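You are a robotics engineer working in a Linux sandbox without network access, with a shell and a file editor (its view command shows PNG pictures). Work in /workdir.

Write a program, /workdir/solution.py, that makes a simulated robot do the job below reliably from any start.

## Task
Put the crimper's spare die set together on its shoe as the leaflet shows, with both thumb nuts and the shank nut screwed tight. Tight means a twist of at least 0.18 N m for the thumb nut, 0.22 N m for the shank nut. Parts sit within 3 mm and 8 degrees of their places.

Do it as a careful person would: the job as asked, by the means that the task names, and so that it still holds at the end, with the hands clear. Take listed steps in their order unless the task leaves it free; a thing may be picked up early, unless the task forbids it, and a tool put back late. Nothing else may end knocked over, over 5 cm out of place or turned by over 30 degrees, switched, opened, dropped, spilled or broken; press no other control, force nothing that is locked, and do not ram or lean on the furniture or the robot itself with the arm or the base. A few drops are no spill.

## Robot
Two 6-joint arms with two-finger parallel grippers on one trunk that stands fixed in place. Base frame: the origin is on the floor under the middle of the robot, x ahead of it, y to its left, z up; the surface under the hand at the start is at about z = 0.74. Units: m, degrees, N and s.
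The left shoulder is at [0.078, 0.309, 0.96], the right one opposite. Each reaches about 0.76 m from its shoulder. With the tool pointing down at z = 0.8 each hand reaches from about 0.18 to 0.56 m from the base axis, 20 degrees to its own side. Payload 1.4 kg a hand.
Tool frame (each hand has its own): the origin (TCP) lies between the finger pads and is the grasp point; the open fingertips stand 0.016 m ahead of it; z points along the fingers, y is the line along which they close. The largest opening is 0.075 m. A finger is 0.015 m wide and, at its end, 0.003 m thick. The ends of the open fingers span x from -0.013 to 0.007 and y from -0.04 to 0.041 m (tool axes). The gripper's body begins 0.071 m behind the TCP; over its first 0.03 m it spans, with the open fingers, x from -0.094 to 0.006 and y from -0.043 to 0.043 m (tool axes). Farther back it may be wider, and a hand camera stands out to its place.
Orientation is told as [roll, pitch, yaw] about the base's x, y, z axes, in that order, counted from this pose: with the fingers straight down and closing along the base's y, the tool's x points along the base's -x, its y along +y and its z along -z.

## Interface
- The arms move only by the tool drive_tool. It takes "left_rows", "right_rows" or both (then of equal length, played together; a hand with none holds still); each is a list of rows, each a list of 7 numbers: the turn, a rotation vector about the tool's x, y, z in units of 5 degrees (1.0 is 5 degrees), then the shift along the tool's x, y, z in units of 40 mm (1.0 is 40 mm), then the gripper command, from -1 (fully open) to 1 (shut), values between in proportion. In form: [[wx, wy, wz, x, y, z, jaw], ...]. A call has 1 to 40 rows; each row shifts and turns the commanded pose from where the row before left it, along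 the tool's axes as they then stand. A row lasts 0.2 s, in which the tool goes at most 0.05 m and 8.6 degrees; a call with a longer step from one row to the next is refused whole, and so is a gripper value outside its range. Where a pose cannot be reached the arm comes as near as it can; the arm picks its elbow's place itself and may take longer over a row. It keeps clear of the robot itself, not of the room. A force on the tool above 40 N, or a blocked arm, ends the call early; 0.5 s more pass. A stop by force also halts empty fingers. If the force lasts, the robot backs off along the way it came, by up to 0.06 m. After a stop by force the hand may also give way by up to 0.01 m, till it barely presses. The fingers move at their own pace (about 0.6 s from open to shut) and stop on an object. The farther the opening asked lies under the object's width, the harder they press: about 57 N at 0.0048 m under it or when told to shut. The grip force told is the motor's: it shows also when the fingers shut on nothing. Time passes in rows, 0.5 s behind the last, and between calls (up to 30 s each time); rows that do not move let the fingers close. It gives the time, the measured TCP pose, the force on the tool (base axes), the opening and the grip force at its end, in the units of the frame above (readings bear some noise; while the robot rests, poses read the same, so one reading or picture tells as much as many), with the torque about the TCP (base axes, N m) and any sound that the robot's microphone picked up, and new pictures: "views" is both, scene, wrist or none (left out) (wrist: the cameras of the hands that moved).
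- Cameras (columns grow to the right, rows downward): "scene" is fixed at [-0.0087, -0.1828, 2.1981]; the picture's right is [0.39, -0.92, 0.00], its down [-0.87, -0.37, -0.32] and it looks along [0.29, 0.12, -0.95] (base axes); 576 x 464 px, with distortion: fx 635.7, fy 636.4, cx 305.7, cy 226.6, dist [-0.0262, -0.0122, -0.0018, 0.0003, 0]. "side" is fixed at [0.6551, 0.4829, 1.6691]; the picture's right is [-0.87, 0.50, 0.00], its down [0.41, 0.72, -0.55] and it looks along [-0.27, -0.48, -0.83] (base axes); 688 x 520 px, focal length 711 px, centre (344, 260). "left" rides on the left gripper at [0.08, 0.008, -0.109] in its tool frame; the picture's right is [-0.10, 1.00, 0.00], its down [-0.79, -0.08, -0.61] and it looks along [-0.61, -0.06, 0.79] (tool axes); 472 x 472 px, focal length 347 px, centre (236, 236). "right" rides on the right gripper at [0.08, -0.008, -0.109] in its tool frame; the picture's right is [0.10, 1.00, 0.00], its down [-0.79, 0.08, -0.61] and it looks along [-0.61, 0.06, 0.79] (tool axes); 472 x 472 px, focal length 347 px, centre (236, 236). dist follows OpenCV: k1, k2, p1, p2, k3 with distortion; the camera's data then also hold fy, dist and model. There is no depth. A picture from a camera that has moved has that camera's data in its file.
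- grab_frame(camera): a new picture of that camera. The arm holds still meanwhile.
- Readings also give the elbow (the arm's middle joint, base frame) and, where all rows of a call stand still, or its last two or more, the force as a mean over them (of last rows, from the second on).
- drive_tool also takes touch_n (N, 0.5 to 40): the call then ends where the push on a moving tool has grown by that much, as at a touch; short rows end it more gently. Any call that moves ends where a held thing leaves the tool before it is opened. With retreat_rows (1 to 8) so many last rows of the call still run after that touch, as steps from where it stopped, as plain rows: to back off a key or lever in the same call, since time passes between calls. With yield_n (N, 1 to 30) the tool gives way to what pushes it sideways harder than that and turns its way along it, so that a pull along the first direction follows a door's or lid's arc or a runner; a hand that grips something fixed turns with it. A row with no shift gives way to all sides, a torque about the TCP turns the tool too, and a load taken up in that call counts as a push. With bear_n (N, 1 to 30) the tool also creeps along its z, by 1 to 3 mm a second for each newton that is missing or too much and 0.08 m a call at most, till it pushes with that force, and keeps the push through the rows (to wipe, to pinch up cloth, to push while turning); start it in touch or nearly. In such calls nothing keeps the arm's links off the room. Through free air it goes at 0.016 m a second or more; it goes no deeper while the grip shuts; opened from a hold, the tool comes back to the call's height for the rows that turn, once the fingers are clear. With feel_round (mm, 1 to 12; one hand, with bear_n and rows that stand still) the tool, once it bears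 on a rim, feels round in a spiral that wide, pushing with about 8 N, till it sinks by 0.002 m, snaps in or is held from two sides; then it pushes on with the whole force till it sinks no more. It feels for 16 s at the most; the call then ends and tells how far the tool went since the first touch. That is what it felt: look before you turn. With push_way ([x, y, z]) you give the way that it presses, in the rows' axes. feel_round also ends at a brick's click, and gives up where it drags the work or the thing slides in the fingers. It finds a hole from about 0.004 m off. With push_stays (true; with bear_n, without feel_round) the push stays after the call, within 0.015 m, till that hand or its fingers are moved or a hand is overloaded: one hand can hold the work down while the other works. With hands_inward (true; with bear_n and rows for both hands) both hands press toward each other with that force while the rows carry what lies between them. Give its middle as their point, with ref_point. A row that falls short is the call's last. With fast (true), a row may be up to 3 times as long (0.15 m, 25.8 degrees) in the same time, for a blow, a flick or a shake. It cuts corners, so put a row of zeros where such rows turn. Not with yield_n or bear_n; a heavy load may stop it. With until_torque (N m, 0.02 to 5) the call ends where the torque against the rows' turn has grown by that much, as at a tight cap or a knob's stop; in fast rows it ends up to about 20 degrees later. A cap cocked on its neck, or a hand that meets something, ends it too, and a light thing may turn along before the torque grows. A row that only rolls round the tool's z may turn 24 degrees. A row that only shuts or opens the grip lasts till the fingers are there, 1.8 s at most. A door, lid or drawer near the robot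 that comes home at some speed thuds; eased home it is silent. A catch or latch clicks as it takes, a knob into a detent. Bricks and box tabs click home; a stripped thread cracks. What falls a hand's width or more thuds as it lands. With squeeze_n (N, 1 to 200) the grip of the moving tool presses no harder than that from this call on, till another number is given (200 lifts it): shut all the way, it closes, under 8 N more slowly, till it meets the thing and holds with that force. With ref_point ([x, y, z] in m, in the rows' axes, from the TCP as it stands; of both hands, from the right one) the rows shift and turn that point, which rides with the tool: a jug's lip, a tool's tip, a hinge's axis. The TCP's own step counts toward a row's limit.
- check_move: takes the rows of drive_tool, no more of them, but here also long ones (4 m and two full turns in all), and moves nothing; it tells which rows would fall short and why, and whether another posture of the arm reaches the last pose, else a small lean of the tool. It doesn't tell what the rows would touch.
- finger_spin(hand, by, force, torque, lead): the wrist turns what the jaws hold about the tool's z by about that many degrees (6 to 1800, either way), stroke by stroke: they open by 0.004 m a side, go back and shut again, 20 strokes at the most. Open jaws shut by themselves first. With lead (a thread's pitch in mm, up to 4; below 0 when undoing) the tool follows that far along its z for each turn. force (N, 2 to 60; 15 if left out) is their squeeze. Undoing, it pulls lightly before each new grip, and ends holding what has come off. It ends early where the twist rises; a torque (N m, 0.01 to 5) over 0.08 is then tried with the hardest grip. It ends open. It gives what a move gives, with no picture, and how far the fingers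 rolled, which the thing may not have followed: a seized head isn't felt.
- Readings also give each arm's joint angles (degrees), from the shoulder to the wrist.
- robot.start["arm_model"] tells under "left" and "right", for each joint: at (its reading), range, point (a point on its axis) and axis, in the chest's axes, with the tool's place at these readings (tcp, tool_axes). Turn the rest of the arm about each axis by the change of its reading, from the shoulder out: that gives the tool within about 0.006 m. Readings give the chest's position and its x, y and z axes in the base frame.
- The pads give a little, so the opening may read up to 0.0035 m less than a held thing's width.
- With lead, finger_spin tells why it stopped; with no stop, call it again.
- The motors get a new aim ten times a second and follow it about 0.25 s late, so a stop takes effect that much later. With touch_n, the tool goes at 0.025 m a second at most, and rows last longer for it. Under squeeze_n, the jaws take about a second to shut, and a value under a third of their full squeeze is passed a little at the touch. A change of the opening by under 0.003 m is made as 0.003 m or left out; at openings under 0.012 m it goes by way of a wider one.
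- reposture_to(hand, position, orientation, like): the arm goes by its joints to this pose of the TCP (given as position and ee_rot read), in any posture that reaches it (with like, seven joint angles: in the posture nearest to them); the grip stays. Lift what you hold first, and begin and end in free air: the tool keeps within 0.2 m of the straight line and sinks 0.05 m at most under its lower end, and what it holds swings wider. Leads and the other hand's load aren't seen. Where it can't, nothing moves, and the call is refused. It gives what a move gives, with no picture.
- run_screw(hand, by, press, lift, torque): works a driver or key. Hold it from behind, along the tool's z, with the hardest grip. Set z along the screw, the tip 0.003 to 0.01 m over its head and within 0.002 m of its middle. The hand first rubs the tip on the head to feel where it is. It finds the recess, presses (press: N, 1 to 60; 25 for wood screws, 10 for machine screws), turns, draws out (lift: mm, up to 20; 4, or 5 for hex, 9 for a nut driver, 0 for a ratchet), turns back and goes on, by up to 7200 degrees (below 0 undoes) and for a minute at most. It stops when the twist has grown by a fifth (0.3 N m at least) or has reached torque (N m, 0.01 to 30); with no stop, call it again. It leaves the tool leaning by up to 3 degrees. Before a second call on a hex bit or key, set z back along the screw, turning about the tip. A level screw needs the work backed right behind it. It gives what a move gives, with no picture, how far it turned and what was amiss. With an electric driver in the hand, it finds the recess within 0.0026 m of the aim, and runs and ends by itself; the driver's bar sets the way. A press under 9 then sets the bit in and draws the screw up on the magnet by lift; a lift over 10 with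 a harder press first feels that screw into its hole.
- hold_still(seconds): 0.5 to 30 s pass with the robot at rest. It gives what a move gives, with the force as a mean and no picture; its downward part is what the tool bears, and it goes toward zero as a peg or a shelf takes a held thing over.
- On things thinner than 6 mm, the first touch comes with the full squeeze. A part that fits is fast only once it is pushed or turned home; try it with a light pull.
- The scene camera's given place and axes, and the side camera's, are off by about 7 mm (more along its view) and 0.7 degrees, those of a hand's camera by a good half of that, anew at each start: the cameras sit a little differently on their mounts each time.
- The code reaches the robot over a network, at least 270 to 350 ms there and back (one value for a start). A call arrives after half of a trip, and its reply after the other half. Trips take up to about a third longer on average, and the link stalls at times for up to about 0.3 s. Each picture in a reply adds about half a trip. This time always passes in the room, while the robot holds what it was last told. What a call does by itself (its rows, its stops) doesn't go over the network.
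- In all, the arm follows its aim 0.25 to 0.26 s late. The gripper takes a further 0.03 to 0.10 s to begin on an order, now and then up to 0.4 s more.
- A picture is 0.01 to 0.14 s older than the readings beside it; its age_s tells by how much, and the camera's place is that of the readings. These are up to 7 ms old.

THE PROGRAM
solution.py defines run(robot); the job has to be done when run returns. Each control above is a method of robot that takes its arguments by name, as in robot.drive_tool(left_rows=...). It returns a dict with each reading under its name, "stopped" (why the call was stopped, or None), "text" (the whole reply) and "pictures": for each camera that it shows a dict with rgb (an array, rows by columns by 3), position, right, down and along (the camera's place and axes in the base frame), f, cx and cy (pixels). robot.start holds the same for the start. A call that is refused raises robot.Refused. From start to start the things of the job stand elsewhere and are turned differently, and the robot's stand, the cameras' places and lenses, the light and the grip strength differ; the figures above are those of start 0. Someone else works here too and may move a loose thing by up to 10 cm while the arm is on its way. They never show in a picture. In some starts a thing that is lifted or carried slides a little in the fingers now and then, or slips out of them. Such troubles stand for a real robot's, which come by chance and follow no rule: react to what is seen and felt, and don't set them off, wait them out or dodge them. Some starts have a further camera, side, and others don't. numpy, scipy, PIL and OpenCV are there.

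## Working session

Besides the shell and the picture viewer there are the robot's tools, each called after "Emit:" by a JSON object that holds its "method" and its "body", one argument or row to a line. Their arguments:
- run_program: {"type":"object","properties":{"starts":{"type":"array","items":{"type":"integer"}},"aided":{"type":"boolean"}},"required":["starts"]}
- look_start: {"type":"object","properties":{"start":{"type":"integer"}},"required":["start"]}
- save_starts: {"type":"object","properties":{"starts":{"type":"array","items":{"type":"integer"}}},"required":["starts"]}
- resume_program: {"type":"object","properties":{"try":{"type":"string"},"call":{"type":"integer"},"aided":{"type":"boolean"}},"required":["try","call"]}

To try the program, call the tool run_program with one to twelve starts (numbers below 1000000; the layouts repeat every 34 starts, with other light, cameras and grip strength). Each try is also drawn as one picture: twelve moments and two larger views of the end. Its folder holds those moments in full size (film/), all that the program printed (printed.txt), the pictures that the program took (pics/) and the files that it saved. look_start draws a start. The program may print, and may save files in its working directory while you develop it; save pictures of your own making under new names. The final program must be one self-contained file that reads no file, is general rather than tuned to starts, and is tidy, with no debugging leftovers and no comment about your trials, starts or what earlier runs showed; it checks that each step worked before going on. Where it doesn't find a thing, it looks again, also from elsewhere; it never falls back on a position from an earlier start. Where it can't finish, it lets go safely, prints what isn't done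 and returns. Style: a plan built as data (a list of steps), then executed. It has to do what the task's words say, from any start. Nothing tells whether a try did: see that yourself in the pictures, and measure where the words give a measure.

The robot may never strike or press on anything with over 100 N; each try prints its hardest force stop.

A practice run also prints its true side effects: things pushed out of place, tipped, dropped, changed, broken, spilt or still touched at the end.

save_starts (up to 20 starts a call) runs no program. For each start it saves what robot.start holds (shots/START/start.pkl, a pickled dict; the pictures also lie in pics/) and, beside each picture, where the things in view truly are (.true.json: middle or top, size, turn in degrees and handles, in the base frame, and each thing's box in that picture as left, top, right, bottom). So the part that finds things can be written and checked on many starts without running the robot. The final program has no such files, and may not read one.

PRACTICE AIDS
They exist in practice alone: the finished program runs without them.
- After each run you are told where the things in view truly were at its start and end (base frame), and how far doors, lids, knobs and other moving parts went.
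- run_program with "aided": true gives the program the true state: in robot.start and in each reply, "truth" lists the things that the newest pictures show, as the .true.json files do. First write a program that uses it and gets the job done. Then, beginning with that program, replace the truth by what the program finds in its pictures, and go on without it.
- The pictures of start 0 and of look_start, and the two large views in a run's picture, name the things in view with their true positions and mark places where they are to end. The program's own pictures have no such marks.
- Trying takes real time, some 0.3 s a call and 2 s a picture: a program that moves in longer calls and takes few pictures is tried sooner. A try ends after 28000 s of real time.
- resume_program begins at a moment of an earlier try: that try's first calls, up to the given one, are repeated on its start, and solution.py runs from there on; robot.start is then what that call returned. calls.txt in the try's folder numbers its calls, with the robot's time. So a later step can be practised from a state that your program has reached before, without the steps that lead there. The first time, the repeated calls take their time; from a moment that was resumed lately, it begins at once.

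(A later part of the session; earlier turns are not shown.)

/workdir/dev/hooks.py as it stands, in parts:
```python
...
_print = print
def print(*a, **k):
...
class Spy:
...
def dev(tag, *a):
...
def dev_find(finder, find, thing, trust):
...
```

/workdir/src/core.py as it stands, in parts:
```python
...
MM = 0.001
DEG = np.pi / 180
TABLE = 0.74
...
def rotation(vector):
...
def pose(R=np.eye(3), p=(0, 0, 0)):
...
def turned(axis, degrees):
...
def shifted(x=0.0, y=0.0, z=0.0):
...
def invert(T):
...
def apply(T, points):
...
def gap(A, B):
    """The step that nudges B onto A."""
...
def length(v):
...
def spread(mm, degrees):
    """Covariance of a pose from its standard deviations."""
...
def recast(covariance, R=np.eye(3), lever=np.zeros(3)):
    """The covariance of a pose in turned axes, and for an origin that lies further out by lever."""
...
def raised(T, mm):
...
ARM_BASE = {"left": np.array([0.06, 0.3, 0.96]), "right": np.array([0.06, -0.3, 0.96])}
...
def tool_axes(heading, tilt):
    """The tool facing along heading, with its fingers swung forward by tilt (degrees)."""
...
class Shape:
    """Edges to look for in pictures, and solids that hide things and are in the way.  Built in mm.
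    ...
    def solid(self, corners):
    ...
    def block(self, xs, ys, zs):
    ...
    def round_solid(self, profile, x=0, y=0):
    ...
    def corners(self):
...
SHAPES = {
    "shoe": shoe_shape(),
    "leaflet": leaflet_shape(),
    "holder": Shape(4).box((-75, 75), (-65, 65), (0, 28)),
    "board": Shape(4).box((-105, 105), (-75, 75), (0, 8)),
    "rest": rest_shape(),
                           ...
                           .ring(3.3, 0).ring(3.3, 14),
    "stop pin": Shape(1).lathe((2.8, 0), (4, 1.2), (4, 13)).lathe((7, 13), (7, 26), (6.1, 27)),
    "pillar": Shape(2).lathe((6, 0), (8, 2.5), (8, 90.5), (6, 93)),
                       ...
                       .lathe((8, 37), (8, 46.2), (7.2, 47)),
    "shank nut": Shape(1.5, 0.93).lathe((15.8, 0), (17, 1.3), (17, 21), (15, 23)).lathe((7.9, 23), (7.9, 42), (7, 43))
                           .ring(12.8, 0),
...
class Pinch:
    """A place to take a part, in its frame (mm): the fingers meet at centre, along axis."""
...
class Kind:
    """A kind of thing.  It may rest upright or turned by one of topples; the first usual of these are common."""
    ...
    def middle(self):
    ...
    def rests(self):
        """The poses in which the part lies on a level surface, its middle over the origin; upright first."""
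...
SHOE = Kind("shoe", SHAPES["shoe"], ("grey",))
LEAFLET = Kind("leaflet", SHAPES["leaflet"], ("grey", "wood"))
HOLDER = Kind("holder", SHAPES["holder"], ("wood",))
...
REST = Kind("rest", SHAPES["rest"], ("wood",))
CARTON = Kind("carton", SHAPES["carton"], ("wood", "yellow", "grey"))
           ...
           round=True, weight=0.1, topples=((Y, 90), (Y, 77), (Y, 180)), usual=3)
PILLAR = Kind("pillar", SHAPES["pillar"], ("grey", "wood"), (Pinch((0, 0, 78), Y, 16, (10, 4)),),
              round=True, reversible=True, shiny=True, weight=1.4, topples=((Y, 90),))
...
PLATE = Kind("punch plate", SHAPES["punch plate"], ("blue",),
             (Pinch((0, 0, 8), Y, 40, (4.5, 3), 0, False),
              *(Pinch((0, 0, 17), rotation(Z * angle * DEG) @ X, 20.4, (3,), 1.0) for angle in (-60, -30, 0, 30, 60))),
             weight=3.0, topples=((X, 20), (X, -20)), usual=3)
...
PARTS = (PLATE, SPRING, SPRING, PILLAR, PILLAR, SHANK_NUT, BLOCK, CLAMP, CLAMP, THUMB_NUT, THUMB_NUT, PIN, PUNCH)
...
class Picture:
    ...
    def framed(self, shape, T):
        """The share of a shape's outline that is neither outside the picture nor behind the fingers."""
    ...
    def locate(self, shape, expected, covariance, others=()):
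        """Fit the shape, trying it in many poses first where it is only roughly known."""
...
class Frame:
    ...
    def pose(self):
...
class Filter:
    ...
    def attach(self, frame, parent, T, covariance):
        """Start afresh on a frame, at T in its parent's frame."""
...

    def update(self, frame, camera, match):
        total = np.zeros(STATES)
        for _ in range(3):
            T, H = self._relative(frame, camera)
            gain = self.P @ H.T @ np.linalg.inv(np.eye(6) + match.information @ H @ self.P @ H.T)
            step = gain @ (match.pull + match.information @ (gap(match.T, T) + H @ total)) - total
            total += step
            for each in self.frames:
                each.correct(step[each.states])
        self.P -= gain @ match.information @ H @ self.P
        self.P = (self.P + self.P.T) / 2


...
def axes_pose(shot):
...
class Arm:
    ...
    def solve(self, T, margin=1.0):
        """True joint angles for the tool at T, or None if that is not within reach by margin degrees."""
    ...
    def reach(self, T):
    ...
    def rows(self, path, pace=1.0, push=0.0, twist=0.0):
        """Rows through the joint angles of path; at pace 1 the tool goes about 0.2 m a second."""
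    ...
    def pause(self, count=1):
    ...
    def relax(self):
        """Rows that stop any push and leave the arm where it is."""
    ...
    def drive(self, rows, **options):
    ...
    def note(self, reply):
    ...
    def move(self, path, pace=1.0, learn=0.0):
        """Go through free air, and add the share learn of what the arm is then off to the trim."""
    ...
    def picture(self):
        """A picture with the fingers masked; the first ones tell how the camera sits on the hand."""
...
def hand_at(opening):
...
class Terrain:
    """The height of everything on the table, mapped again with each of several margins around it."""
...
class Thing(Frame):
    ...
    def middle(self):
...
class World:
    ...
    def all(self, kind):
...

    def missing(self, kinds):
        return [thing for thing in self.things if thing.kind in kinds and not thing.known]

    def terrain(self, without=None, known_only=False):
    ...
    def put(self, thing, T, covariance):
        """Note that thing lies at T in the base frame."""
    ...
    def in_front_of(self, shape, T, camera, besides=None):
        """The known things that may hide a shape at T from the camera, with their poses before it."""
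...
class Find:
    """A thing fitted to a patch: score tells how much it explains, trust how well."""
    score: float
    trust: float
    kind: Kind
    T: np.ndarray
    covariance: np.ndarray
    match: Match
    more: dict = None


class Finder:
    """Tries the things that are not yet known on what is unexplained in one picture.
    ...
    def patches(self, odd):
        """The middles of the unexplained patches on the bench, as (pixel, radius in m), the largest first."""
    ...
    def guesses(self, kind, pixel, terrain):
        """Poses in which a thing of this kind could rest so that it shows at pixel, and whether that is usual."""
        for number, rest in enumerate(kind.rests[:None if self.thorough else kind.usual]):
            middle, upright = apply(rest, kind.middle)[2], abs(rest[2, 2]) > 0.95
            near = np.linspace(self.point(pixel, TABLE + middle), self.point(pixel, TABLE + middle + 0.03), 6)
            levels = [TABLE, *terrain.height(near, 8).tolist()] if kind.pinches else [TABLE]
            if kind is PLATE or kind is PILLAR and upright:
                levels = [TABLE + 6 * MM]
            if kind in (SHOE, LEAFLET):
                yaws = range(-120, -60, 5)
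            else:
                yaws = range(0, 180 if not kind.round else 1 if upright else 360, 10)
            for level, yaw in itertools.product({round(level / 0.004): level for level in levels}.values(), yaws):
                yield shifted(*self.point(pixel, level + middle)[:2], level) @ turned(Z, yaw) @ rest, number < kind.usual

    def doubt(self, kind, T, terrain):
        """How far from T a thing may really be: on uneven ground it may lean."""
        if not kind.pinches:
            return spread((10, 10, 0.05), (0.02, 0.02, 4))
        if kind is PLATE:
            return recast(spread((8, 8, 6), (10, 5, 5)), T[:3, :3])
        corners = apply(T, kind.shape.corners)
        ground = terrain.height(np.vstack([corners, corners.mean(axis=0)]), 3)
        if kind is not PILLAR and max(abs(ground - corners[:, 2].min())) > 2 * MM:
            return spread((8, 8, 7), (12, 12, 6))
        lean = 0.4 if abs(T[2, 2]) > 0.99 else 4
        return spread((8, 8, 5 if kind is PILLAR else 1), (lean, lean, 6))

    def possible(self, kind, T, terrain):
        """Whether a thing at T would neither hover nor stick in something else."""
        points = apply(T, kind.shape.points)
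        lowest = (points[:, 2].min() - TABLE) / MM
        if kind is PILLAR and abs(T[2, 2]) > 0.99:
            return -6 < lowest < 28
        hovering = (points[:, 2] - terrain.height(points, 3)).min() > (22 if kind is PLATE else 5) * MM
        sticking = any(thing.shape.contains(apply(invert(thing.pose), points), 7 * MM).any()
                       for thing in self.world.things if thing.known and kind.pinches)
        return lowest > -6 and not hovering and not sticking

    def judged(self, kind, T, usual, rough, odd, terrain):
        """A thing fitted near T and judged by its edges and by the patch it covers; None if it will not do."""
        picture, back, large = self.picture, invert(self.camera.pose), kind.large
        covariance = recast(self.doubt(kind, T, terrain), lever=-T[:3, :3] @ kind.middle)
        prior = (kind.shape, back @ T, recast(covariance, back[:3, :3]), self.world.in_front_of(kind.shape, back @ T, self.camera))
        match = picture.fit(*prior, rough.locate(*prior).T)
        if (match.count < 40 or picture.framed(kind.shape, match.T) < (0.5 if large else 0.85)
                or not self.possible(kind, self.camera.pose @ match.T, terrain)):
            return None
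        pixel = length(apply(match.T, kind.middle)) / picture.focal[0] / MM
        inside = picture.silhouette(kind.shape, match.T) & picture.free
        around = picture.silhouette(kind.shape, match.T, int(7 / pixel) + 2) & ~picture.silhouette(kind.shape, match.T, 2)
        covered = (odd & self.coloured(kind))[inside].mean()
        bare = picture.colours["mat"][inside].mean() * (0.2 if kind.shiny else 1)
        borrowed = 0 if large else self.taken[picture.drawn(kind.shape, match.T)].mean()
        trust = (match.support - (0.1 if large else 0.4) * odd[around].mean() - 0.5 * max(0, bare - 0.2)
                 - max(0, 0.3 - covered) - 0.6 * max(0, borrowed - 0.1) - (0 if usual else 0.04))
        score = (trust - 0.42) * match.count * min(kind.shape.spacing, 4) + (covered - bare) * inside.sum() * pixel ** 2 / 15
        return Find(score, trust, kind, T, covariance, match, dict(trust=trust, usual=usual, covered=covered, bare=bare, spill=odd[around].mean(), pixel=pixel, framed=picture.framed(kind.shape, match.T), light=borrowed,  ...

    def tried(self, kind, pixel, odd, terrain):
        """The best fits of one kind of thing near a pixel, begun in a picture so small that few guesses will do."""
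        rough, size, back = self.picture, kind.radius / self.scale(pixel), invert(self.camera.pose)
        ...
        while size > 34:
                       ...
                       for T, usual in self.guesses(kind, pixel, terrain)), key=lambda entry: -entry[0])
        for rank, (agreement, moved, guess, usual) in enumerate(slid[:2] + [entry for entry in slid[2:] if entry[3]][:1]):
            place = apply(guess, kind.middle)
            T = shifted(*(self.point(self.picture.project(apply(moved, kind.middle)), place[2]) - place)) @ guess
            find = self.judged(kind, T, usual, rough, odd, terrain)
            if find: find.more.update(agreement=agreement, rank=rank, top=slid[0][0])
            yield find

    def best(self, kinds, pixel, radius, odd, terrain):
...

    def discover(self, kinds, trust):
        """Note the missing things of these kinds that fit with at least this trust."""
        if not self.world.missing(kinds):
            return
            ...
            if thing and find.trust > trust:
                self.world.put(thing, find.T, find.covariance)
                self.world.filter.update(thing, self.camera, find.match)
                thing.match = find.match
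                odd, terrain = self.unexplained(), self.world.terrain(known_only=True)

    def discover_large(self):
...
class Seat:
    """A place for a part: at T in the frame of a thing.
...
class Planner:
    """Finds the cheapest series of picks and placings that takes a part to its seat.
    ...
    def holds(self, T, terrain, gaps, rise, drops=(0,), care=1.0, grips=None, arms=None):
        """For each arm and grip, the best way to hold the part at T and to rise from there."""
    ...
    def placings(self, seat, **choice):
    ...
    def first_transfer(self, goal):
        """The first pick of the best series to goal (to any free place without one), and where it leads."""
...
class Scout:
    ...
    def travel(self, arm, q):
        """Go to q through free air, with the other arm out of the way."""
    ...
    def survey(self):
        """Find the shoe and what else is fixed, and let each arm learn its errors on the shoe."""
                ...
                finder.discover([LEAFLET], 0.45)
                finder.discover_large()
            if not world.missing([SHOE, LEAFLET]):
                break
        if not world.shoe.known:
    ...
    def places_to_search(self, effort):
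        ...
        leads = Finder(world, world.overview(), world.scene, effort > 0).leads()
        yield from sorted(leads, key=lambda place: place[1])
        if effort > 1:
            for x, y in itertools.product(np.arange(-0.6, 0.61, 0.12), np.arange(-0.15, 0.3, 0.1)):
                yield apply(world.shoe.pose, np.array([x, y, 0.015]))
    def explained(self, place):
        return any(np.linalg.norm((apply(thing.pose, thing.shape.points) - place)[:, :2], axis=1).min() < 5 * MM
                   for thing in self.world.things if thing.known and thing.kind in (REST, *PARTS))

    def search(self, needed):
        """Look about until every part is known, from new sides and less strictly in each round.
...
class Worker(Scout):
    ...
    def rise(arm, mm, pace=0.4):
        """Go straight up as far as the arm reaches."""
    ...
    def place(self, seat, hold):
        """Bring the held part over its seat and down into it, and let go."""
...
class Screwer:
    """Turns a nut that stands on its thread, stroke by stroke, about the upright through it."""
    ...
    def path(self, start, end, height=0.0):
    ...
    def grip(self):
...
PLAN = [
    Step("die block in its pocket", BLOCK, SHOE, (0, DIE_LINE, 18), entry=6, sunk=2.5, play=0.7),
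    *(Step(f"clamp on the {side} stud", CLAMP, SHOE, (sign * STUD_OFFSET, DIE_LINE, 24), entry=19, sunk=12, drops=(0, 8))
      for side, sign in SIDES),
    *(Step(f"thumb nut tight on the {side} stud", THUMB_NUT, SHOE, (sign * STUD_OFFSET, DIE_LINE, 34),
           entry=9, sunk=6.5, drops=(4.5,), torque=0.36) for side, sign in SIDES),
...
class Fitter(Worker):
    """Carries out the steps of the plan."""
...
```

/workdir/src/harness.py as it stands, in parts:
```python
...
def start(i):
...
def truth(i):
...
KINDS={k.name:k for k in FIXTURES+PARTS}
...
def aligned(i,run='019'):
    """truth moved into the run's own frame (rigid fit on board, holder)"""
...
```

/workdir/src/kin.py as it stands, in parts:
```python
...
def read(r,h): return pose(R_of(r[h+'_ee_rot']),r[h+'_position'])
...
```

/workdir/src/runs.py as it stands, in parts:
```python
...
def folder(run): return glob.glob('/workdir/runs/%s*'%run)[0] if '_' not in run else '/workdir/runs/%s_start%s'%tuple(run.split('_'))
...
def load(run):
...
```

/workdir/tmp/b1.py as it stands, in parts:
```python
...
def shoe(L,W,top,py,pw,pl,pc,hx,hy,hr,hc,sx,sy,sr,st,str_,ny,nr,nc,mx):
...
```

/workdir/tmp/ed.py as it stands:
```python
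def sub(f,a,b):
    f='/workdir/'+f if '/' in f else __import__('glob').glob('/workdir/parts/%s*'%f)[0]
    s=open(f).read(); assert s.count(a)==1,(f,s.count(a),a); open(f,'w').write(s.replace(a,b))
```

```bash
cd /workdir && python - <<'E'
import sys; sys.path.insert(0,'tmp')
from ed import sub
sub('65','''    match: Match
    more: dict = None
''','''    match: Match
''')
sub('65','''            if kind is PLATE or kind is PILLAR and upright:
                levels''','''            if kind is PLATE:
                levels''')
sub('65','''        if kind is not PILLAR and max(abs(ground - corners[:, 2].min())) > 2 * MM:
            return spread((8, 8, 7), (12, 12, 6))
        lean = 0.4 if abs(T[2, 2]) > 0.99 else 4
        return spread((8, 8, 5 if kind is PILLAR else 1), (lean, lean, 6))
''','''        uneven = max(abs(ground - corners[:, 2].min())) > 2 * MM
        squat = np.ptp(corners[:, 2]) < 1.5 * kind.radius
        lean = 12 if uneven and squat else 0.4 if abs(T[2, 2]) > 0.99 else 4
        return spread((8, 8, 7 if uneven else 1), (lean, lean, 6))
''')
sub('65','''        if kind is PILLAR and abs(T[2, 2]) > 0.99:
            return -6 < lowest < 28
''','')
sub('65','''        if (match.count < 40 or picture.framed(kind.shape, match.T) < (0.5 if large else 0.85)
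                or not self.possible(kind, self.camera.pose @ match.T, terrain)):''','''        framed = 0.2 if kind is LEAFLET else 0.5 if large else 0.85
        if (match.count < 40 or picture.framed(kind.shape, match.T) < framed
                or not self.possible(kind, self.camera.pose @ match.T, terrain)):''')
sub('65','- max(0, 0.3 - covered) -','- 2.5 * max(0, 0.27 - covered) -')
sub('65''''''',''', match, dict(trust=trust, usual=usual, covered=covered, bare=bare, spill=odd[around].mean(), pixel=pixel, framed=picture.framed(kind.shape, match.T), light=borrowed, area=inside.sum()))''',', match)')
sub('65','''        for rank, (agreement, moved, guess, usual) in enumerate(slid[:2] + [entry for entry in slid[2:] if entry[3]][:1]):''','''        for _, moved, guess, usual in slid[:2] + [entry for entry in slid[2:] if entry[3]][:1]:''')
sub('65','''            find = self.judged(kind, T, usual, rough, odd, terrain)
            if find: find.more.update(agreement=agreement, rank=rank, top=slid[0][0])
            yield find
''','''            yield self.judged(kind, T, usual, rough, odd, terrain)
''')
sub('65','''    def discover(self, kinds, trust):
''','''    def note(self, thing, T, covariance, match):
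        self.world.put(thing, T, covariance)
        self.world.filter.update(thing, self.camera, match)
        thing.match = match

    def discover_pillars(self):
        """Try the missing pillars in the holder's holes, where they mirror the wood too well to show as patches."""
        world, back, doubt = self.world, invert(self.camera.pose), spread((3, 3, 2), 0.4)
        for holder, x, y in itertools.product(world.known([HOLDER]), (-45, 45), (-40, 40)):
            T = holder.pose @ shifted(x * MM, y * MM, 8 * MM)
            if world.missing([PILLAR]) and all(length(gap(other.pose, T)[:2]) > 0.02 for other in world.known([PILLAR])):
                match = self.picture.locate(PILLAR.shape, back @ T, recast(doubt, back[:3, :3]),
                                            world.in_front_of(PILLAR.shape, back @ T, self.camera))
                if match.count > 70 and match.support > 0.62 and match.T[2, 3] < 0.4:
                    dev_find(self, Find(0, match.support, PILLAR, T, doubt, match), True, 0)
                    self.note(world.missing([PILLAR])[0], T, doubt, match)

    def discover(self, kinds, trust):
''')
sub('65','''                self.world.put(thing, find.T, find.covariance)
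                self.world.filter.update(thing, self.camera, find.match)
                thing.match = find.match
                odd,''','''                self.note(thing, find.T, find.covariance, find.match)
                odd,''')
sub('60','''    def missing(self, kinds):''','''    def known(self, kinds):
        return [thing for thing in self.things if thing.kind in kinds and thing.known]

    def missing(self, kinds):''')
sub('78','''                finder.discover_large()
                finder.discover(PARTS, trust)''','''                finder.discover_large()
                finder.discover_pillars()
                finder.discover(PARTS, trust)''')
sub('78','''        yield from sorted(leads, key=lambda place: place[1])
''','''        yield from sorted(leads, key=lambda place: place[1])
        yield from [holder.middle + 0.04 * Z for holder in world.known([HOLDER]) if world.missing([PILLAR])]
''')
sub('78','''                   for thing in self.world.things if thing.known and thing.kind in (REST, *PARTS))''','''                   for thing in self.world.known([REST, *PARTS]))''')
sub('25','PILLAR = Kind("pillar", SHAPES["pillar"], ("grey", "wood"),','PILLAR = Kind("pillar", SHAPES["pillar"], ("grey",),')
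sub('20','"shank nut": Shape(1.5, 0.93)','"shank nut": Shape(1.5, 0.86)')
sub('20','"stop pin": Shape(1)','"stop pin": Shape(1, 0.95)')
E
python build.py dev/hooks.py; cat > tmp/e2.py <<'E'
"""replay the search of a survey run offline on its own pictures"""
import sys; sys.path.insert(0,'/workdir/src')
from harness import *
import multiprocessing as mp
def one(run):
    cv2.setNumThreads(1)
    i=int(run.split('_')[1]); S=runs.load(run); last=S[max(S)]; finds=[]; tr=aligned(i,run[:3]) if run[:3]=='019' else None
    ref=[(t['name'],np.array(t['centre'])) for t in (tr or truth(i))]
    w=world(i); log=[]; t0=time.process_time(); first={}
    def df(finder,find,thing,trust):
        p=apply(finder.camera.pose@find.match.T,find.kind.middle)
        ok=any(n==find.kind.name and length((c-p)[:2])<0.035 for n,c in ref)
        if find.kind in PARTS and find.trust>0.48: log.append((find.kind.name,ok,round(float(find.trust),2),round(float(find.match.support),2),cur))
    core.dev_find=df
    for n,s in sorted(S.items())[:int(sys.argv[1])]:
        if s['side']=='scene' or n<15: continue
        cur=n
        w=world(i,s,keep=lambda name: name in('shoe','leaflet','holder','board','rest','carton','punch plate'))
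        f=Finder(w,runs.picture(s),w.scene,thorough=len(sys.argv)>3 and sys.argv[2]=='T'); f.discover_pillars(); f.discover(PARTS,0.6)
    return run,log,time.process_time()-t0
if __name__=='__main__':
    from collections import defaultdict
    st=defaultdict(lambda:([],[]))
    for run,log,t in mp.Pool(2).imap(one,sys.argv[3:]):
        for name,ok,tr,sup,n in log: st[name][ok].append(tr if ok else (tr,sup,run,n))
    for k,(bad,good) in st.items(): print(k,len(good),np.percentile(good or [0],[0,10,25,50,90]).round(2),'FALSE',bad)
E
time python tmp/e2.py 24 T 026_59 025_50 026_54 025_48 025_46 025_36 026_52 025_43
```

```text
clamp 29 [0.62 0.66 0.69 0.72 0.81] FALSE [(0.62, 0.78, '025_46', 43)]
shank nut 17 [0.59 0.61 0.64 0.71 0.85] FALSE [(0.54, 1.07, '026_59', 47)]
thumb nut 31 [0.53 0.64 0.68 0.72 0.74] FALSE [(0.58, 0.65, '026_59', 43), (0.53, 0.56, '026_59', 45)]
die block 9 [0.63 0.66 0.68 0.78 0.78] FALSE []
spring 15 [0.51 0.61 0.65 0.69 0.78] FALSE []
stop pin 12 [0.6  0.61 0.67 0.71 0.78] FALSE []
pillar 36 [0.63 0.68 0.72 0.74 0.82] FALSE []
punch 11 [0.62 0.63 0.66 0.7  0.75] FALSE []
real	7m0.645s
user	13m50.819s
sys	0m2.952s
```

```bash
cd /workdir && cat > tmp/e3.py <<'E'
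import sys; sys.path.insert(0,'/workdir/src')
from harness import *
import multiprocessing as mp
def one(run):
    cv2.setNumThreads(1)
    i=int(run.split('_')[1]); S=runs.load(run); s=S[min(S)]; w=world(i); out=[]
    core.dev_find=lambda f,find,thing,trust: out.append('%s %.2f'%(find.kind.name,find.trust)) if find.kind in (LEAFLET,CARTON) and find.trust>.4 else None
    j=json.load(open(s['file'][:-4]+'.json')); w.filter.attach(w.scene,None,axes_pose(j),spread(9,.7))
    f=Finder(w,runs.picture(s),w.scene); f.discover([SHOE],.6); f.discover([LEAFLET],.45); f.discover_large()
    lf=w.things[1]; old=S[max(S)]['things']; 
    d=(invert(w.shoe.pose)@lf.pose)[:2,3]-(invert(old[0][2])@old[1][2])[:2,3]
    return run,out,lf.known,(d/MM).round(),[t.kind.name for t in w.things[:7] if not t.known]
for r in mp.Pool(2).imap(one,sys.argv[1:]): print(*r)
E
time python tmp/e3.py 025_46 025_36 026_52 025_37 026_54 019_5 019_31 026_60
```

```text
025_46 ['leaflet 0.82'] True [-71. 734.] ['carton']
025_36 ['leaflet 0.63'] True [ 1. -1.] ['carton']
026_52 ['leaflet 0.65', 'carton 0.82'] True [-2.  1.] []
025_37 ['leaflet 0.63', 'carton 0.79'] True [-0. -0.] ['rest']
026_54 ['leaflet 0.71'] True [-0. -0.] ['rest', 'carton']
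019_5 ['leaflet 0.73', 'carton 0.74'] True [ 0. -0.] []
019_31 ['leaflet 0.60', 'carton 0.71'] True [-0. -1.] []
026_60 ['leaflet 0.81', 'carton 0.42'] True [-0. -0.] ['carton']
real	0m28.128s
user	0m49.786s
sys	0m1.029s
```

```bash
cd /workdir && cat > tmp/w1.py <<'E'
import sys,re; sys.path.insert(0,'/workdir/src')
from harness import *
import multiprocessing as mp
def one(run):
    cv2.setNumThreads(1)
    i=int(run.split('_')[1]); S=runs.load(run)
    if run[:3] in('024','020'):
        n=int(re.search(r'\[(\d+)\] t=\d+ PICK',open(runs.folder(run)+'/dev.txt').read()).group(1)); s=S[max(k for k in S if k<=n)]
    else: s=S[max(S)]
    things=[(name,known,T) for name,known,T,_ in s['things']]
    if run[:3]=='019':
        w=world(i,s)
        for n,t in sorted(S.items()):
            if t['side']=='scene' or n<15 or not w.missing(PARTS): continue
            cam=s['things'][0][2]@invert(t['things'][0][2])@t['camera']
            w.filter.attach(w.scene,None,cam,spread(.3,.05))
            f=Finder(w,runs.picture(t),w.scene); f.discover_large(); f.discover_pillars(); f.discover(PARTS,0.57)
        things=[(t.kind.name,t.known,t.pose) for t in w.things]
    if i==46:
        w=world(i); s0=S[min(S)]; w.filter.attach(w.scene,None,s0['camera'],spread(1,.1))
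        f=Finder(w,runs.picture(s0),w.scene); f.discover([SHOE],.6); f.discover([LEAFLET],.45)
        things[1]=('leaflet',True,things[0][2]@invert(w.shoe.pose)@w.things[1].pose); things[5]=('carton',False,np.eye(4))
    return i%34,things
R=['024_0','024_5','024_8','024_13','020_29']+['019_%d'%i for i in (1,4,6,21,22,27,31,33)]+[d[5:8]+'_'+d.split('start')[1] for d in glob.glob('runs/02[56]_start*')]
W=dict(mp.Pool(2).imap_unordered(one,R)); pickle.dump(W,open('tmp/worlds.pkl','wb'))
for i in sorted(W): 
    m=[n for n,k,T in W[i] if not k]
    if m: print(i,m)
E
time python tmp/w1.py; cat >> src/harness.py <<'E'
_W={}
def layout(i):
    """the world of a layout as a survey found it (tmp/worlds.pkl)"""
    if not _W: _W.update(pickle.load(open('/workdir/tmp/worlds.pkl','rb')))
    r=R(); r.start=start(i); f=Fitter(r); w=f.world; f.margin=20
    for t,(name,known,T) in zip(w.things,_W[i%34]):
        if known: w.put(t,T,spread(.3,.1))
    return f,w
E
```

```text
0 ['carton']
1 ['carton']
2 ['carton']
3 ['rest']
12 ['carton']
16 ['rest']
20 ['rest']
21 ['pillar', 'pillar']
22 ['rest', 'carton']
26 ['carton']
28 ['carton']
29 ['carton']
30 ['carton']
31 ['rest', 'spring', 'spring', 'pillar', 'pillar', 'shank nut', 'die block', 'clamp', 'clamp', 'thumb nut', 'thumb nut', 'stop pin', 'punch']
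33 ['rest']
real	1m21.043s
user	2m28.288s
sys	0m2.771s
```

```bash
cd /workdir && cat > tmp/w2.py <<'E'
import sys,re; sys.path.insert(0,'/workdir/src')
from harness import *
W=pickle.load(open('tmp/worlds.pkl','rb'))
for i,things in W.items():
    tr=truth(i); A=[];B=[]
    for name,k,T in things:
        ts=[t for t in tr if t['name']==name and length(np.subtract(t['centre'],apply(T,KINDS[name].middle))[:2])<.035]
        if k and ts and name not in('leaflet','carton'): A.append(ts[0]['centre'][:2]); B.append(apply(T,KINDS[name].middle)[:2])
    off=np.mean(np.subtract(B,A),axis=0)
    for t in tr:
        if KINDS[t['name']] not in PARTS and t['name']!='rest': continue
        c=np.r_[t['centre'][:2]+off,t['centre'][2]]; K=KINDS[t['name']]
        if any(n==t['name'] and k and length((apply(T,K.middle)-c)[:2])<.03 for n,k,T in things): continue
        for j,(n,k,T) in enumerate(things):
            if n==t['name'] and not (k and any(u['name']==n and length(apply(T,K.middle)[:2]-off-u['centre'][:2])<.03 for u in tr)):
                rest=K.rests[1] if t.get('tilt',0)>60 else K.rests[0]
                U=turned(Z,t['yaw'])@rest; U=shifted(*(c-apply(U,K.middle)))@U
                things[j]=(n,True,U); print(i,'set',n,t.get('tilt')); break
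pickle.dump(W,open('tmp/worlds.pkl','wb'))
E
python tmp/w2.py | tr '\n' ';'; cat > tmp/p1.py <<'E'
"""kinematic dry run of the whole plan"""
import sys,re; sys.path.insert(0,'/workdir/src')
from harness import *
import multiprocessing as mp
def tilt(T): return np.arctan2(-T[2,0],-T[2,2])/DEG
def one(i):
    cv2.setNumThreads(1)
    f,w=layout(i); out=[]; t0=time.process_time()
    for step in PLAN:
        seat=Seat(w.all(step.on)[0],shifted(*np.array(step.at)*MM),step.entry,step.sunk,step.drops,step.play)
        part=min([p for p in w.all(step.part) if not p.seated],key=lambda p:length(p.middle-seat.pose[:3,3])); txt=''; bad=False
        for k in range(5):
            try:
                P=Planner(w,part); hold,to=P.first_transfer(seat)
            except Blocked:
                txt+=' BLOCKED at %s picks %d places %d'%(part.middle.round(3).tolist(),len(P.holds(part.pose,w.terrain(),(9,5.5,3.5),45)),len(P.placings(seat))); bad=True; break
            place=P.placings(to,grips=[hold.grip],arms=[hold.arm])[hold.arm,hold.grip]
            txt+=' %s %.0f/%.1f>%.0f/%.1f'%(hold.arm.side[0],tilt(part.pose@hold.turn@hold.grip.T),hold.cost,tilt(to.pose@place.turn@hold.grip.T),place.cost)
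            bad|=max(hold.cost,place.cost)>6
            if to is seat: break
            w.put(part,to.pose,spread(.3,.1))
        w.put(part,seat.pose,spread(.3,.1)); part.seated=True
        if step.torque:
            try:
                s=Screwer(f,part,seat); txt+=' screw %s t%d %d'%(s.arm.side[0],s.tilt,s.first-s.last); bad|=s.first-s.last<70
            except Trouble: txt+=' NOSCREW'; bad=True
        if bad or len(sys.argv)>1: out.append('   %s:%s'%(step.part.name,txt))
    return '%d shoe %s cpu %.0f\n'%(i,w.shoe.pose[:2,3].round(3).tolist(),time.process_time()-t0)+'\n'.join(out)
if __name__=='__main__':
    for r in mp.Pool(2).imap(one,[int(a) for a in sys.argv[1:]] or range(34)): print(r.rstrip())
E
time python tmp/p1.py
```

```text
21 set pillar 0;21 set pillar 0;22 set rest 0;31 set die block 0;31 set clamp 0;31 set pillar 0;31 set spring 0;31 set clamp 0;31 set pillar 0;31 set spring 0;31 set stop pin 0;31 set punch 0;31 set thumb nut 0;31 set thumb nut 0;31 set shank nut 92;31 set rest 0;3 set rest 0;20 set clamp 0;16 set clamp 0;16 set rest 0;33 set rest 0;
Still running in the background as job /tmp/bash_jobs.1000/9032bdec80fa (pid 7020).
```

```bash
cat /tmp/bash_jobs.1000/9032bdec80fa/stdout | tail -n +1 | cut -c1-200; cat /tmp/bash_jobs.1000/9032bdec80fa/stderr
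```

```text
21 set pillar 0;21 set pillar 0;22 set rest 0;31 set die block 0;31 set clamp 0;31 set pillar 0;31 set spring 0;31 set clamp 0;31 set pillar 0;31 set spring 0;31 set stop pin 0;31 set punch 0;31 set t
1 shoe [0.439, 0.074] cpu 36
   thumb nut: BLOCKED at [0.382, -0.199, 0.745] picks 0 places 88 screw l t0 160
2 shoe [0.578, -0.044] cpu 58
   clamp: BLOCKED at [0.674, 0.075, 0.745] picks 0 places 11
   punch plate: BLOCKED at [0.688, -0.069, 0.75] picks 0 places 30
3 shoe [0.533, 0.027] cpu 47
   thumb nut: BLOCKED at [0.746, -0.247, 0.746] picks 0 places 58 screw r t40 120
   punch plate: BLOCKED at [0.622, -0.231, 0.764] picks 0 places 66
   shank nut: r -22/1.9>70/6.1 screw l t40 120
4 shoe [0.534, -0.031] cpu 49
5 shoe [0.581, 0.084] cpu 60
   clamp: l -0/1.5>-0/0.7 l 40/2.4>40/7.5
   clamp: r 24/1.7>-0/1.0 l 50/4.3>50/7.4
   thumb nut: BLOCKED at [0.721, -0.07, 0.747] picks 0 places 37 screw l t40 120
   punch plate: BLOCKED at [0.701, -0.315, 0.76] picks 0 places 31
6 shoe [0.532, 0.077] cpu 29
   punch plate: BLOCKED at [0.627, -0.317, 0.761] picks 0 places 69
7 shoe [0.434, 0.02] cpu 39
8 shoe [0.426, -0.083] cpu 42
   stop pin: BLOCKED at [0.498, -0.009, 0.747] picks 6 places 40
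9 shoe [0.475, -0.08] cpu 33
   punch plate: BLOCKED at [0.595, -0.428, 0.759] picks 0 places 109
10 shoe [0.471, -0.029] cpu 32
   punch plate: BLOCKED at [0.603, -0.364, 0.756] picks 0 places 105
11 shoe [0.526, 0.078] cpu 48
   stop pin: r -10/9.6>-10/0.9 l 10/0.4>10/1.5
12 shoe [0.577, 0.08] cpu 36
   clamp: l 40/2.5>40/7.1
   clamp: l 50/4.2>50/7.1
   punch plate: BLOCKED at [0.67, -0.071, 0.759] picks 0 places 32
13 shoe [0.469, -0.033] cpu 26
14 shoe [0.481, 0.014] cpu 17
   spring: BLOCKED at [0.77, 0.331, 0.761] picks 0 places 136
   shank nut: BLOCKED at [0.588, -0.121, 0.757] picks 0 places 159 screw l t40 150
15 shoe [0.58, 0.068] cpu 56
   clamp: l -0/1.5>0/0.7 l 50/4.3>50/7.4
   clamp: r 50/4.3>50/4.2 l 50/4.3>50/9.5
   spring: BLOCKED at [0.677, 0.054, 0.763] picks 0 places 72
16 shoe [0.489, -0.028] cpu 30
17 shoe [0.431, 0.025] cpu 38
   clamp: BLOCKED at [0.674, -0.291, 0.745] picks 0 places 106
18 shoe [0.443, 0.029] cpu 24
19 shoe [0.431, 0.013] cpu 26
   clamp: BLOCKED at [0.278, -0.322, 0.75] picks 0 places 91
   shank nut: r -23/1.0>70/6.0 screw l t10 160
20 shoe [0.532, -0.03] cpu 44
   punch plate: BLOCKED at [0.619, -0.316, 0.764] picks 0 places 62
21 shoe [0.443, 0.122] cpu 29
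   punch plate: BLOCKED at [0.6, -0.169, 0.757] picks 0 places 117
22 shoe [0.524, 0.064] cpu 26
   punch plate: BLOCKED at [0.614, -0.118, 0.763] picks 0 places 71
23 shoe [0.472, 0.019] cpu 28
24 shoe [0.469, -0.084] cpu 32
25 shoe [0.531, 0.029] cpu 37
   clamp: BLOCKED at [0.716, -0.234, 0.745] picks 0 places 79
   stop pin: l 50/7.2>50/4.1
26 shoe [0.524, 0.118] cpu 26
   clamp: BLOCKED at [0.698, -0.194, 0.745] picks 0 places 82
   punch plate: BLOCKED at [0.557, -0.011, 0.757] picks 0 places 76
   shank nut: BLOCKED at [0.589, 0.118, 0.757] picks 0 places 114 screw l t20 140
27 shoe [0.482, -0.025] cpu 40
28 shoe [0.43, 0.06] cpu 34
29 shoe [0.435, 0.014] cpu 32
   clamp: r 0/7.2>0/2.0
30 shoe [0.532, 0.004] cpu 20
   clamp: BLOCKED at [0.721, -0.248, 0.744] picks 0 places 58
   punch plate: BLOCKED at [0.599, -0.238, 0.764] picks 0 places 71
   shank nut: BLOCKED at [0.545, -0.14, 0.755] picks 0 places 114 screw l t50 120
31 shoe [0.485, 0.073] cpu 24
32 shoe [0.427, -0.036] cpu 37
   clamp: BLOCKED at [0.63, -0.281, 0.745] picks 0 places 105
33 shoe [0.531, -0.031] cpu 34
   spring: l 50/7.1>50/2.9
   punch plate: BLOCKED at [0.59, -0.273, 0.764] picks 0 places 62

real	10m16.916s
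user	20m7.844s
sys	0m2.668s
```

```bash
cd /workdir
cat > dev/exp6.py <<'E'
def run(robot):
    robot = Spy(robot); f = Fitter(robot); w = f.world
    f.survey(); arm = w.arms[0]; f.margin = 5
    w.missing = lambda kinds: []
    for heading, tilt, r in [(35, t, 0.5) for t in (30, 45, 52, 57, 62, 68)] + [(-45, t, 0.42) for t in (-20, -35, -40, -45)] + [(110, t, .45) for t in (30, 57, 62)]:
        p = ARM_BASE['left'] + r * np.array([np.cos(35 * DEG), np.sin(35 * DEG), 0]); p[2] = TABLE
        R = tool_axes(heading, tilt); low = (hand_at(0.03) @ R[2]).min()
        T = pose(R, p - Z * low)
        if arm.solve(raised(T, 50)) is None or arm.solve(raised(T, -20)) is None: _print(heading, tilt, 'no reach'); continue
        arm.opening = 0.03
        f.travel(arm, arm.reach(raised(T, 50))); arm.move([arm.reach(raised(T, 15))], 0.4, 0.8); out = []
        for h in np.arange(12, -30, -3):
            arm.drive(arm.rows([arm.reach(raised(T, h))], 0.4) + arm.pause())
            U = arm.pose; out.append(((U[2, 3] - TABLE) / MM, np.arctan2(-U[2, 0], -U[2, 2]) / DEG, arm.reply['left_contact_force'][2], gap(U, raised(T, h))[2] / MM))
            if out[-1][3] > 9 or out[-1][2] > 12: break
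        _print(heading, tilt, 'model %.1f' % (-low / MM), ' '.join('%.1f/%.1f/%.0fN' % o[:3] for o in out[-6:]))
        arm.drive(arm.relax()); f.rise(arm, 50)
E
python build.py dev/hooks.py dev/exp6.py; python - <<'E'
import sys; sys.path.insert(0,'src')
from harness import *
for i in (19,28,29,13): print(i,[(t['name'],t['centre'][:2]) for t in truth(i) if t['centre'][1]>0.3])
E
```

```text
19 [('pillar', [0.424, 0.316]), ('spring', [0.597, 0.397]), ('punch', [0.516, 0.31])]
28 [('pillar', [0.521, 0.387]), ('holder', [0.485, 0.34])]
29 [('spring', [0.475, 0.401])]
13 [('pillar', [0.444, 0.321])]
```

Emit:
{"method": "run_program", "body": {
  "starts": [13]
}}

```text
start 13: the program ran to its end; ended at 311 s after 204 calls; force stops 0; side effects: none; picture: runs/027_start13/film.png
truly, at the start (base frame, m): die block middle [0.292, -0.31, 0.751], turned -156.0 degrees; die clamp middle [0.397, -0.151, 0.745], turned 171.0 degrees; guide pillar middle [0.444, 0.321, 0.794], turned -58.0 degrees; die spring middle [0.581, -0.115, 0.762], turned 155.0 degrees; die clamp middle [0.29, -0.162, 0.745], turned -1.0 degrees; guide pillar middle [0.492, 0.245, 0.794], turned -58.0 degrees; die spring middle [0.588, 0.019, 0.762], turned 113.0 degrees; strip stop pin middle [0.44, 0.125, 0.753], turned -87.0 degrees; punch plate middle [0.455, -0.459, 0.756], turned -129.0 degrees; curling punch middle [0.506, 0.279, 0.763], turned 110.0 degrees; thumb nut middle [0.349, 0.106, 0.747], turned 155.0 degrees; thumb nut middle [0.292, -0.366, 0.747], turned 12.0 degrees; shank nut middle [0.363, -0.277, 0.765], turned 157.0 degrees; die parts board middle [0.429, -0.307, 0.744], turned -99.0 degrees; pin holder middle [0.434, 0.262, 0.754], turned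 -58.0 degrees; plate rest middle [0.567, -0.295, 0.747], turned -90.0 degrees
truly, at the end (base frame, m): die block middle [0.292, -0.31, 0.751], turned -156.0 degrees; die clamp middle [0.397, -0.151, 0.745], turned 171.0 degrees; guide pillar middle [0.444, 0.321, 0.794], turned -58.0 degrees; die spring middle [0.581, -0.115, 0.762], turned 155.0 degrees; die clamp middle [0.29, -0.162, 0.745], turned -1.0 degrees; guide pillar middle [0.492, 0.245, 0.794], turned -58.0 degrees; die spring middle [0.588, 0.019, 0.762], turned 113.0 degrees; strip stop pin middle [0.44, 0.125, 0.753], turned -87.0 degrees; punch plate middle [0.455, -0.459, 0.756], turned -129.0 degrees; curling punch middle [0.506, 0.279, 0.763], turned 110.0 degrees; thumb nut middle [0.349, 0.106, 0.747], turned 155.0 degrees; thumb nut middle [0.292, -0.366, 0.747], turned 12.0 degrees; shank nut middle [0.363, -0.277, 0.765], turned 157.0 degrees; pin holder middle [0.434, 0.262, 0.754], turned -58.0 degrees
35 30 model 17.4 20.5/30.0/-0N 17.5/30.0/1N 17.3/30.0/4N 17.1/30.0/4N 16.8/30.0/7N 16.5/30.0/8N
35 45 model 16.3 17.2/44.5/0N 16.5/44.5/3N 16.1/44.5/5N 15.7/44.5/7N 15.4/44.5/10N 15.4/44.5/11N
35 52 model 21.4 16.1/51.1/2N 15.7/51.5/1N 15.4/52.0/5N 15.3/52.1/4N 15.0/52.3/8N 14.6/52.6/9N
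35 57 model 32.9 20.7/56.8/1N 18.2/56.8/1N 17.9/56.8/6N 17.4/56.8/9N 16.7/56.7/10N 16.3/56.6/16N
35 62 model 44.2 36.6/61.8/0N 32.9/61.6/1N 31.8/61.7/4N 31.5/61.7/5N 30.7/61.7/11N 30.3/61.7/13N
35 68 model 57.3 53.8/67.6/0N 51.2/67.6/1N 47.7/67.6/1N 47.4/67.6/4N 47.2/67.6/8N 46.8/67.6/13N
-45 -20 model 17.4 20.5/-19.8/1N 18.2/-19.9/1N 17.9/-19.9/3N 17.6/-20.3/4N 17.2/-20.5/4N 17.0/-20.8/6N
-45 -35 model 17.1 21.7/-35.2/0N 19.1/-35.1/0N 18.8/-35.2/1N 18.5/-35.3/2N 18.3/-35.5/3N 18.0/-35.9/4N
-45 -40 model 20.9 24.2/-40.2/1N 21.8/-40.1/0N 20.4/-40.2/3N 20.2/-40.3/3N 20.0/-40.3/3N 20.1/-40.4/5N
-45 -45 model 30.4 33.0/-44.9/0N 29.8/-44.9/1N 29.2/-44.9/2N 29.4/-45.0/4N 29.3/-45.0/3N 29.3/-45.2/5N
110 30 model 17.4 21.1/30.1/1N 18.8/30.1/0N 17.1/30.1/3N 16.8/30.1/4N 16.7/30.1/6N 16.5/30.1/7N
110 57 model 32.9 19.2/57.0/1N 17.3/57.0/3N 17.2/57.0/4N 16.8/57.0/4N 16.6/57.0/5N 16.3/57.0/7N
110 62 model 44.2 34.5/61.9/0N 31.5/61.9/0N 30.7/61.9/4N 30.5/61.9/3N 30.2/61.9/6N 29.9/61.9/6N
```

```bash
cd /workdir && python - <<'E'
import sys; sys.path.insert(0,'tmp')
from ed import sub
sub('55','''    body = (Shape(1).block((-98, 12), (-62, 62), (-100, -55)).round_solid(((36, -200), (36, -100)), -44)
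            .block((62, 99), (-26, 26), (-132, -92)).block((-20, 70), (-12, 12), (-135, -113)))''','''    camera = [(x, y, z) for x, z in ((89, -100), (102, -121), (84, -136), (66, -114)) for y in (-23, 23)]
    body = (Shape(1).block((-98, 12), (-62, 62), (-100, -55)).round_solid(((36, -200), (36, -100)), -44)
            .solid(camera).block((-20, 70), (-12, 12), (-135, -113)))''')
sub('25','range(0, 360, 10), (0, 4)):','range(0, 360, 5), (0, 4)):')
sub('25','''Pinch((0, 0, 17), rotation(Z * angle * DEG) @ X, 20.4, (3,), 1.0) for angle in (-60, -30, 0, 30, 60))),''','''Pinch((0, 0, 18), rotation(Z * angle * DEG) @ X, 20.4, (2.3,), 3.0) for angle in range(-60, 61, 20))),''')
E
python build.py dev/hooks.py; cat > tmp/p2.py <<'E'
"""dry run of single steps: args layout:kind"""
import sys,re; sys.path.insert(0,'/workdir/src')
from harness import *
import multiprocessing as mp
def tilt(T): return np.arctan2(-T[2,0],-T[2,2])/DEG
def chain_of(f,w,part,seat):
    txt=''; keep=part.pose
    for k in range(5):
        try: P=Planner(w,part); hold,to=P.first_transfer(seat)
        except Blocked:
            txt+=' BLOCKED at %s picks %d'%(part.middle.round(3).tolist(),len(P.holds(part.pose,w.terrain(),(9,5.5,3.5),45))); break
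        place=P.placings(to,grips=[hold.grip],arms=[hold.arm])[hold.arm,hold.grip]
        txt+=' %s %.0f/%.1f>%.0f/%.1f%s'%(hold.arm.side[0],tilt(part.pose@hold.turn@hold.grip.T),hold.cost,tilt(to.pose@place.turn@hold.grip.T),place.cost,' w%.0f'%hold.grip.pinch.width if len(part.kind.pinches)>1 else '')
        if to is seat: break
        w.put(part,to.pose,spread(.3,.1))
    w.put(part,keep,spread(.3,.1)); return txt
def one(arg):
    cv2.setNumThreads(1); i,name=arg.split(':'); i=int(i)
    f,w=layout(i); out=''; t0=time.process_time()
    for step in PLAN:
        seat=Seat(w.all(step.on)[0],shifted(*np.array(step.at)*MM),step.entry,step.sunk,step.drops,step.play)
        part=min([p for p in w.all(step.part) if not p.seated],key=lambda p:length(p.middle-seat.pose[:3,3]))
        if name in step.part.name and not (name=='punch' and step.part is PLATE):
            txt=chain_of(f,w,part,seat)
            if 'BLOCKED' in txt:
                f0,w0=layout(i); p0=w0.things[w.things.index(part)]
                txt+=' | at first: %d'%len(Planner(w0,p0).holds(p0.pose,w0.terrain(),(9,5.5,3.5),45))
                txt+=' alone: %d'%len(Planner(w0,p0).holds(p0.pose,Terrain([p0]),(9,5.5,3.5),45))
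            out+=txt+';'
        w.put(part,seat.pose,spread(.3,.1)); part.seated=True
    return '%s cpu %.0f %s'%(arg,time.process_time()-t0,out)
if __name__=='__main__':
    for r in mp.Pool(2).imap(one,sys.argv[1:]): print(r.rstrip())
E
time python tmp/p2.py 1:thumb 2:clamp 2:plate 3:thumb 3:plate 5:thumb 5:plate 6:plate 8:pin 9:plate 10:plate 12:plate 14:spring 14:shank 15:spring 17:clamp 19:clamp 20:plate 21:plate 22:plate 25:clamp 26:clamp 26:plate 26:shank 30:clamp 30:plate 30:shank 32:clamp 33:plate
```

```text
1:thumb cpu 15  l 5/0.4>5/0.7; BLOCKED at [0.382, -0.199, 0.745] picks 0 | at first: 0 alone: 69;
2:clamp cpu 32  l 50/4.2>50/2.9 w28 r 55/4.6>55/7.2 w28; r 50/3.1>50/5.9 w28;
2:plate cpu 7  r 55/5.9>55/4.8 w20;
3:thumb cpu 5  l 20/0.8>20/1.5; BLOCKED at [0.746, -0.247, 0.746] picks 0 | at first: 0 alone: 5;
3:plate cpu 0  r 35/4.7>35/2.8 w20;
5:thumb cpu 31  r 55/5.8>55/4.7; r 45/2.0>45/3.8;
5:plate cpu 6  r 61/6.1>60/5.5 w20;
6:plate cpu 6  r 46/5.3>40/3.3 w20;
8:pin cpu 24  r 26/1.9>25/1.9 l 50/4.7>-40/2.1 r 5/0.4>5/1.5;
9:plate cpu 1  BLOCKED at [0.595, -0.428, 0.759] picks 0 | at first: 0 alone: 0;
10:plate cpu 6  r 40/7.9>20/2.1 w20;
12:plate cpu 5  r 52/5.5>55/4.8 w20;
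14:spring cpu 30  l 20/0.2>20/0.4; l 60/4.1>60/4.1;
14:shank cpu 35  r 27/1.9>26/0.8 w16 r 51/1.7>-40/3.5 w34;
15:spring cpu 6  l 50/2.0>50/2.6; l 40/1.3>40/1.8;
17:clamp cpu 15  r -15/1.7>-15/1.7 w28 l -0/0.7>-0/1.6 w28; BLOCKED at [0.674, -0.291, 0.745] picks 0 | at first: 0 alone: 9;
19:clamp cpu 6  l -0/1.6>-0/1.3 w28; BLOCKED at [0.278, -0.322, 0.75] picks 0 | at first: 0 alone: 119;
20:plate cpu 1  r 30/4.6>30/2.4 w20;
21:plate cpu 1  BLOCKED at [0.6, -0.169, 0.757] picks 0 | at first: 0 alone: 0;
22:plate cpu 1  r 35/4.8>35/3.2 w20;
25:clamp cpu 27  r 43/8.5>45/6.1 w28; r 40/3.4>40/3.5 w28;
26:clamp cpu 14  l 20/3.0>20/1.6 w28; r 55/6.8>55/4.5 w28;
26:plate cpu 1  l 33/4.7>35/2.8 w20;
26:shank cpu 3  BLOCKED at [0.589, 0.118, 0.757] picks 0 | at first: 0 alone: 46;
30:clamp cpu 13  BLOCKED at [0.721, -0.248, 0.744] picks 0 | at first: 0 alone: 2; r 13/3.2>35/2.8 w28;
30:plate cpu 0  r 30/4.6>30/2.6 w20;
30:shank cpu 1  BLOCKED at [0.545, -0.14, 0.755] picks 0 | at first: 18 alone: 52;
32:clamp cpu 3  r 5/1.4>5/1.4 w28; BLOCKED at [0.63, -0.281, 0.745] picks 0 | at first: 0 alone: 14;
33:plate cpu 0  r 25/4.4>25/2.5 w20;
real	2m31.176s
user	4m55.786s
sys	0m1.061s
```

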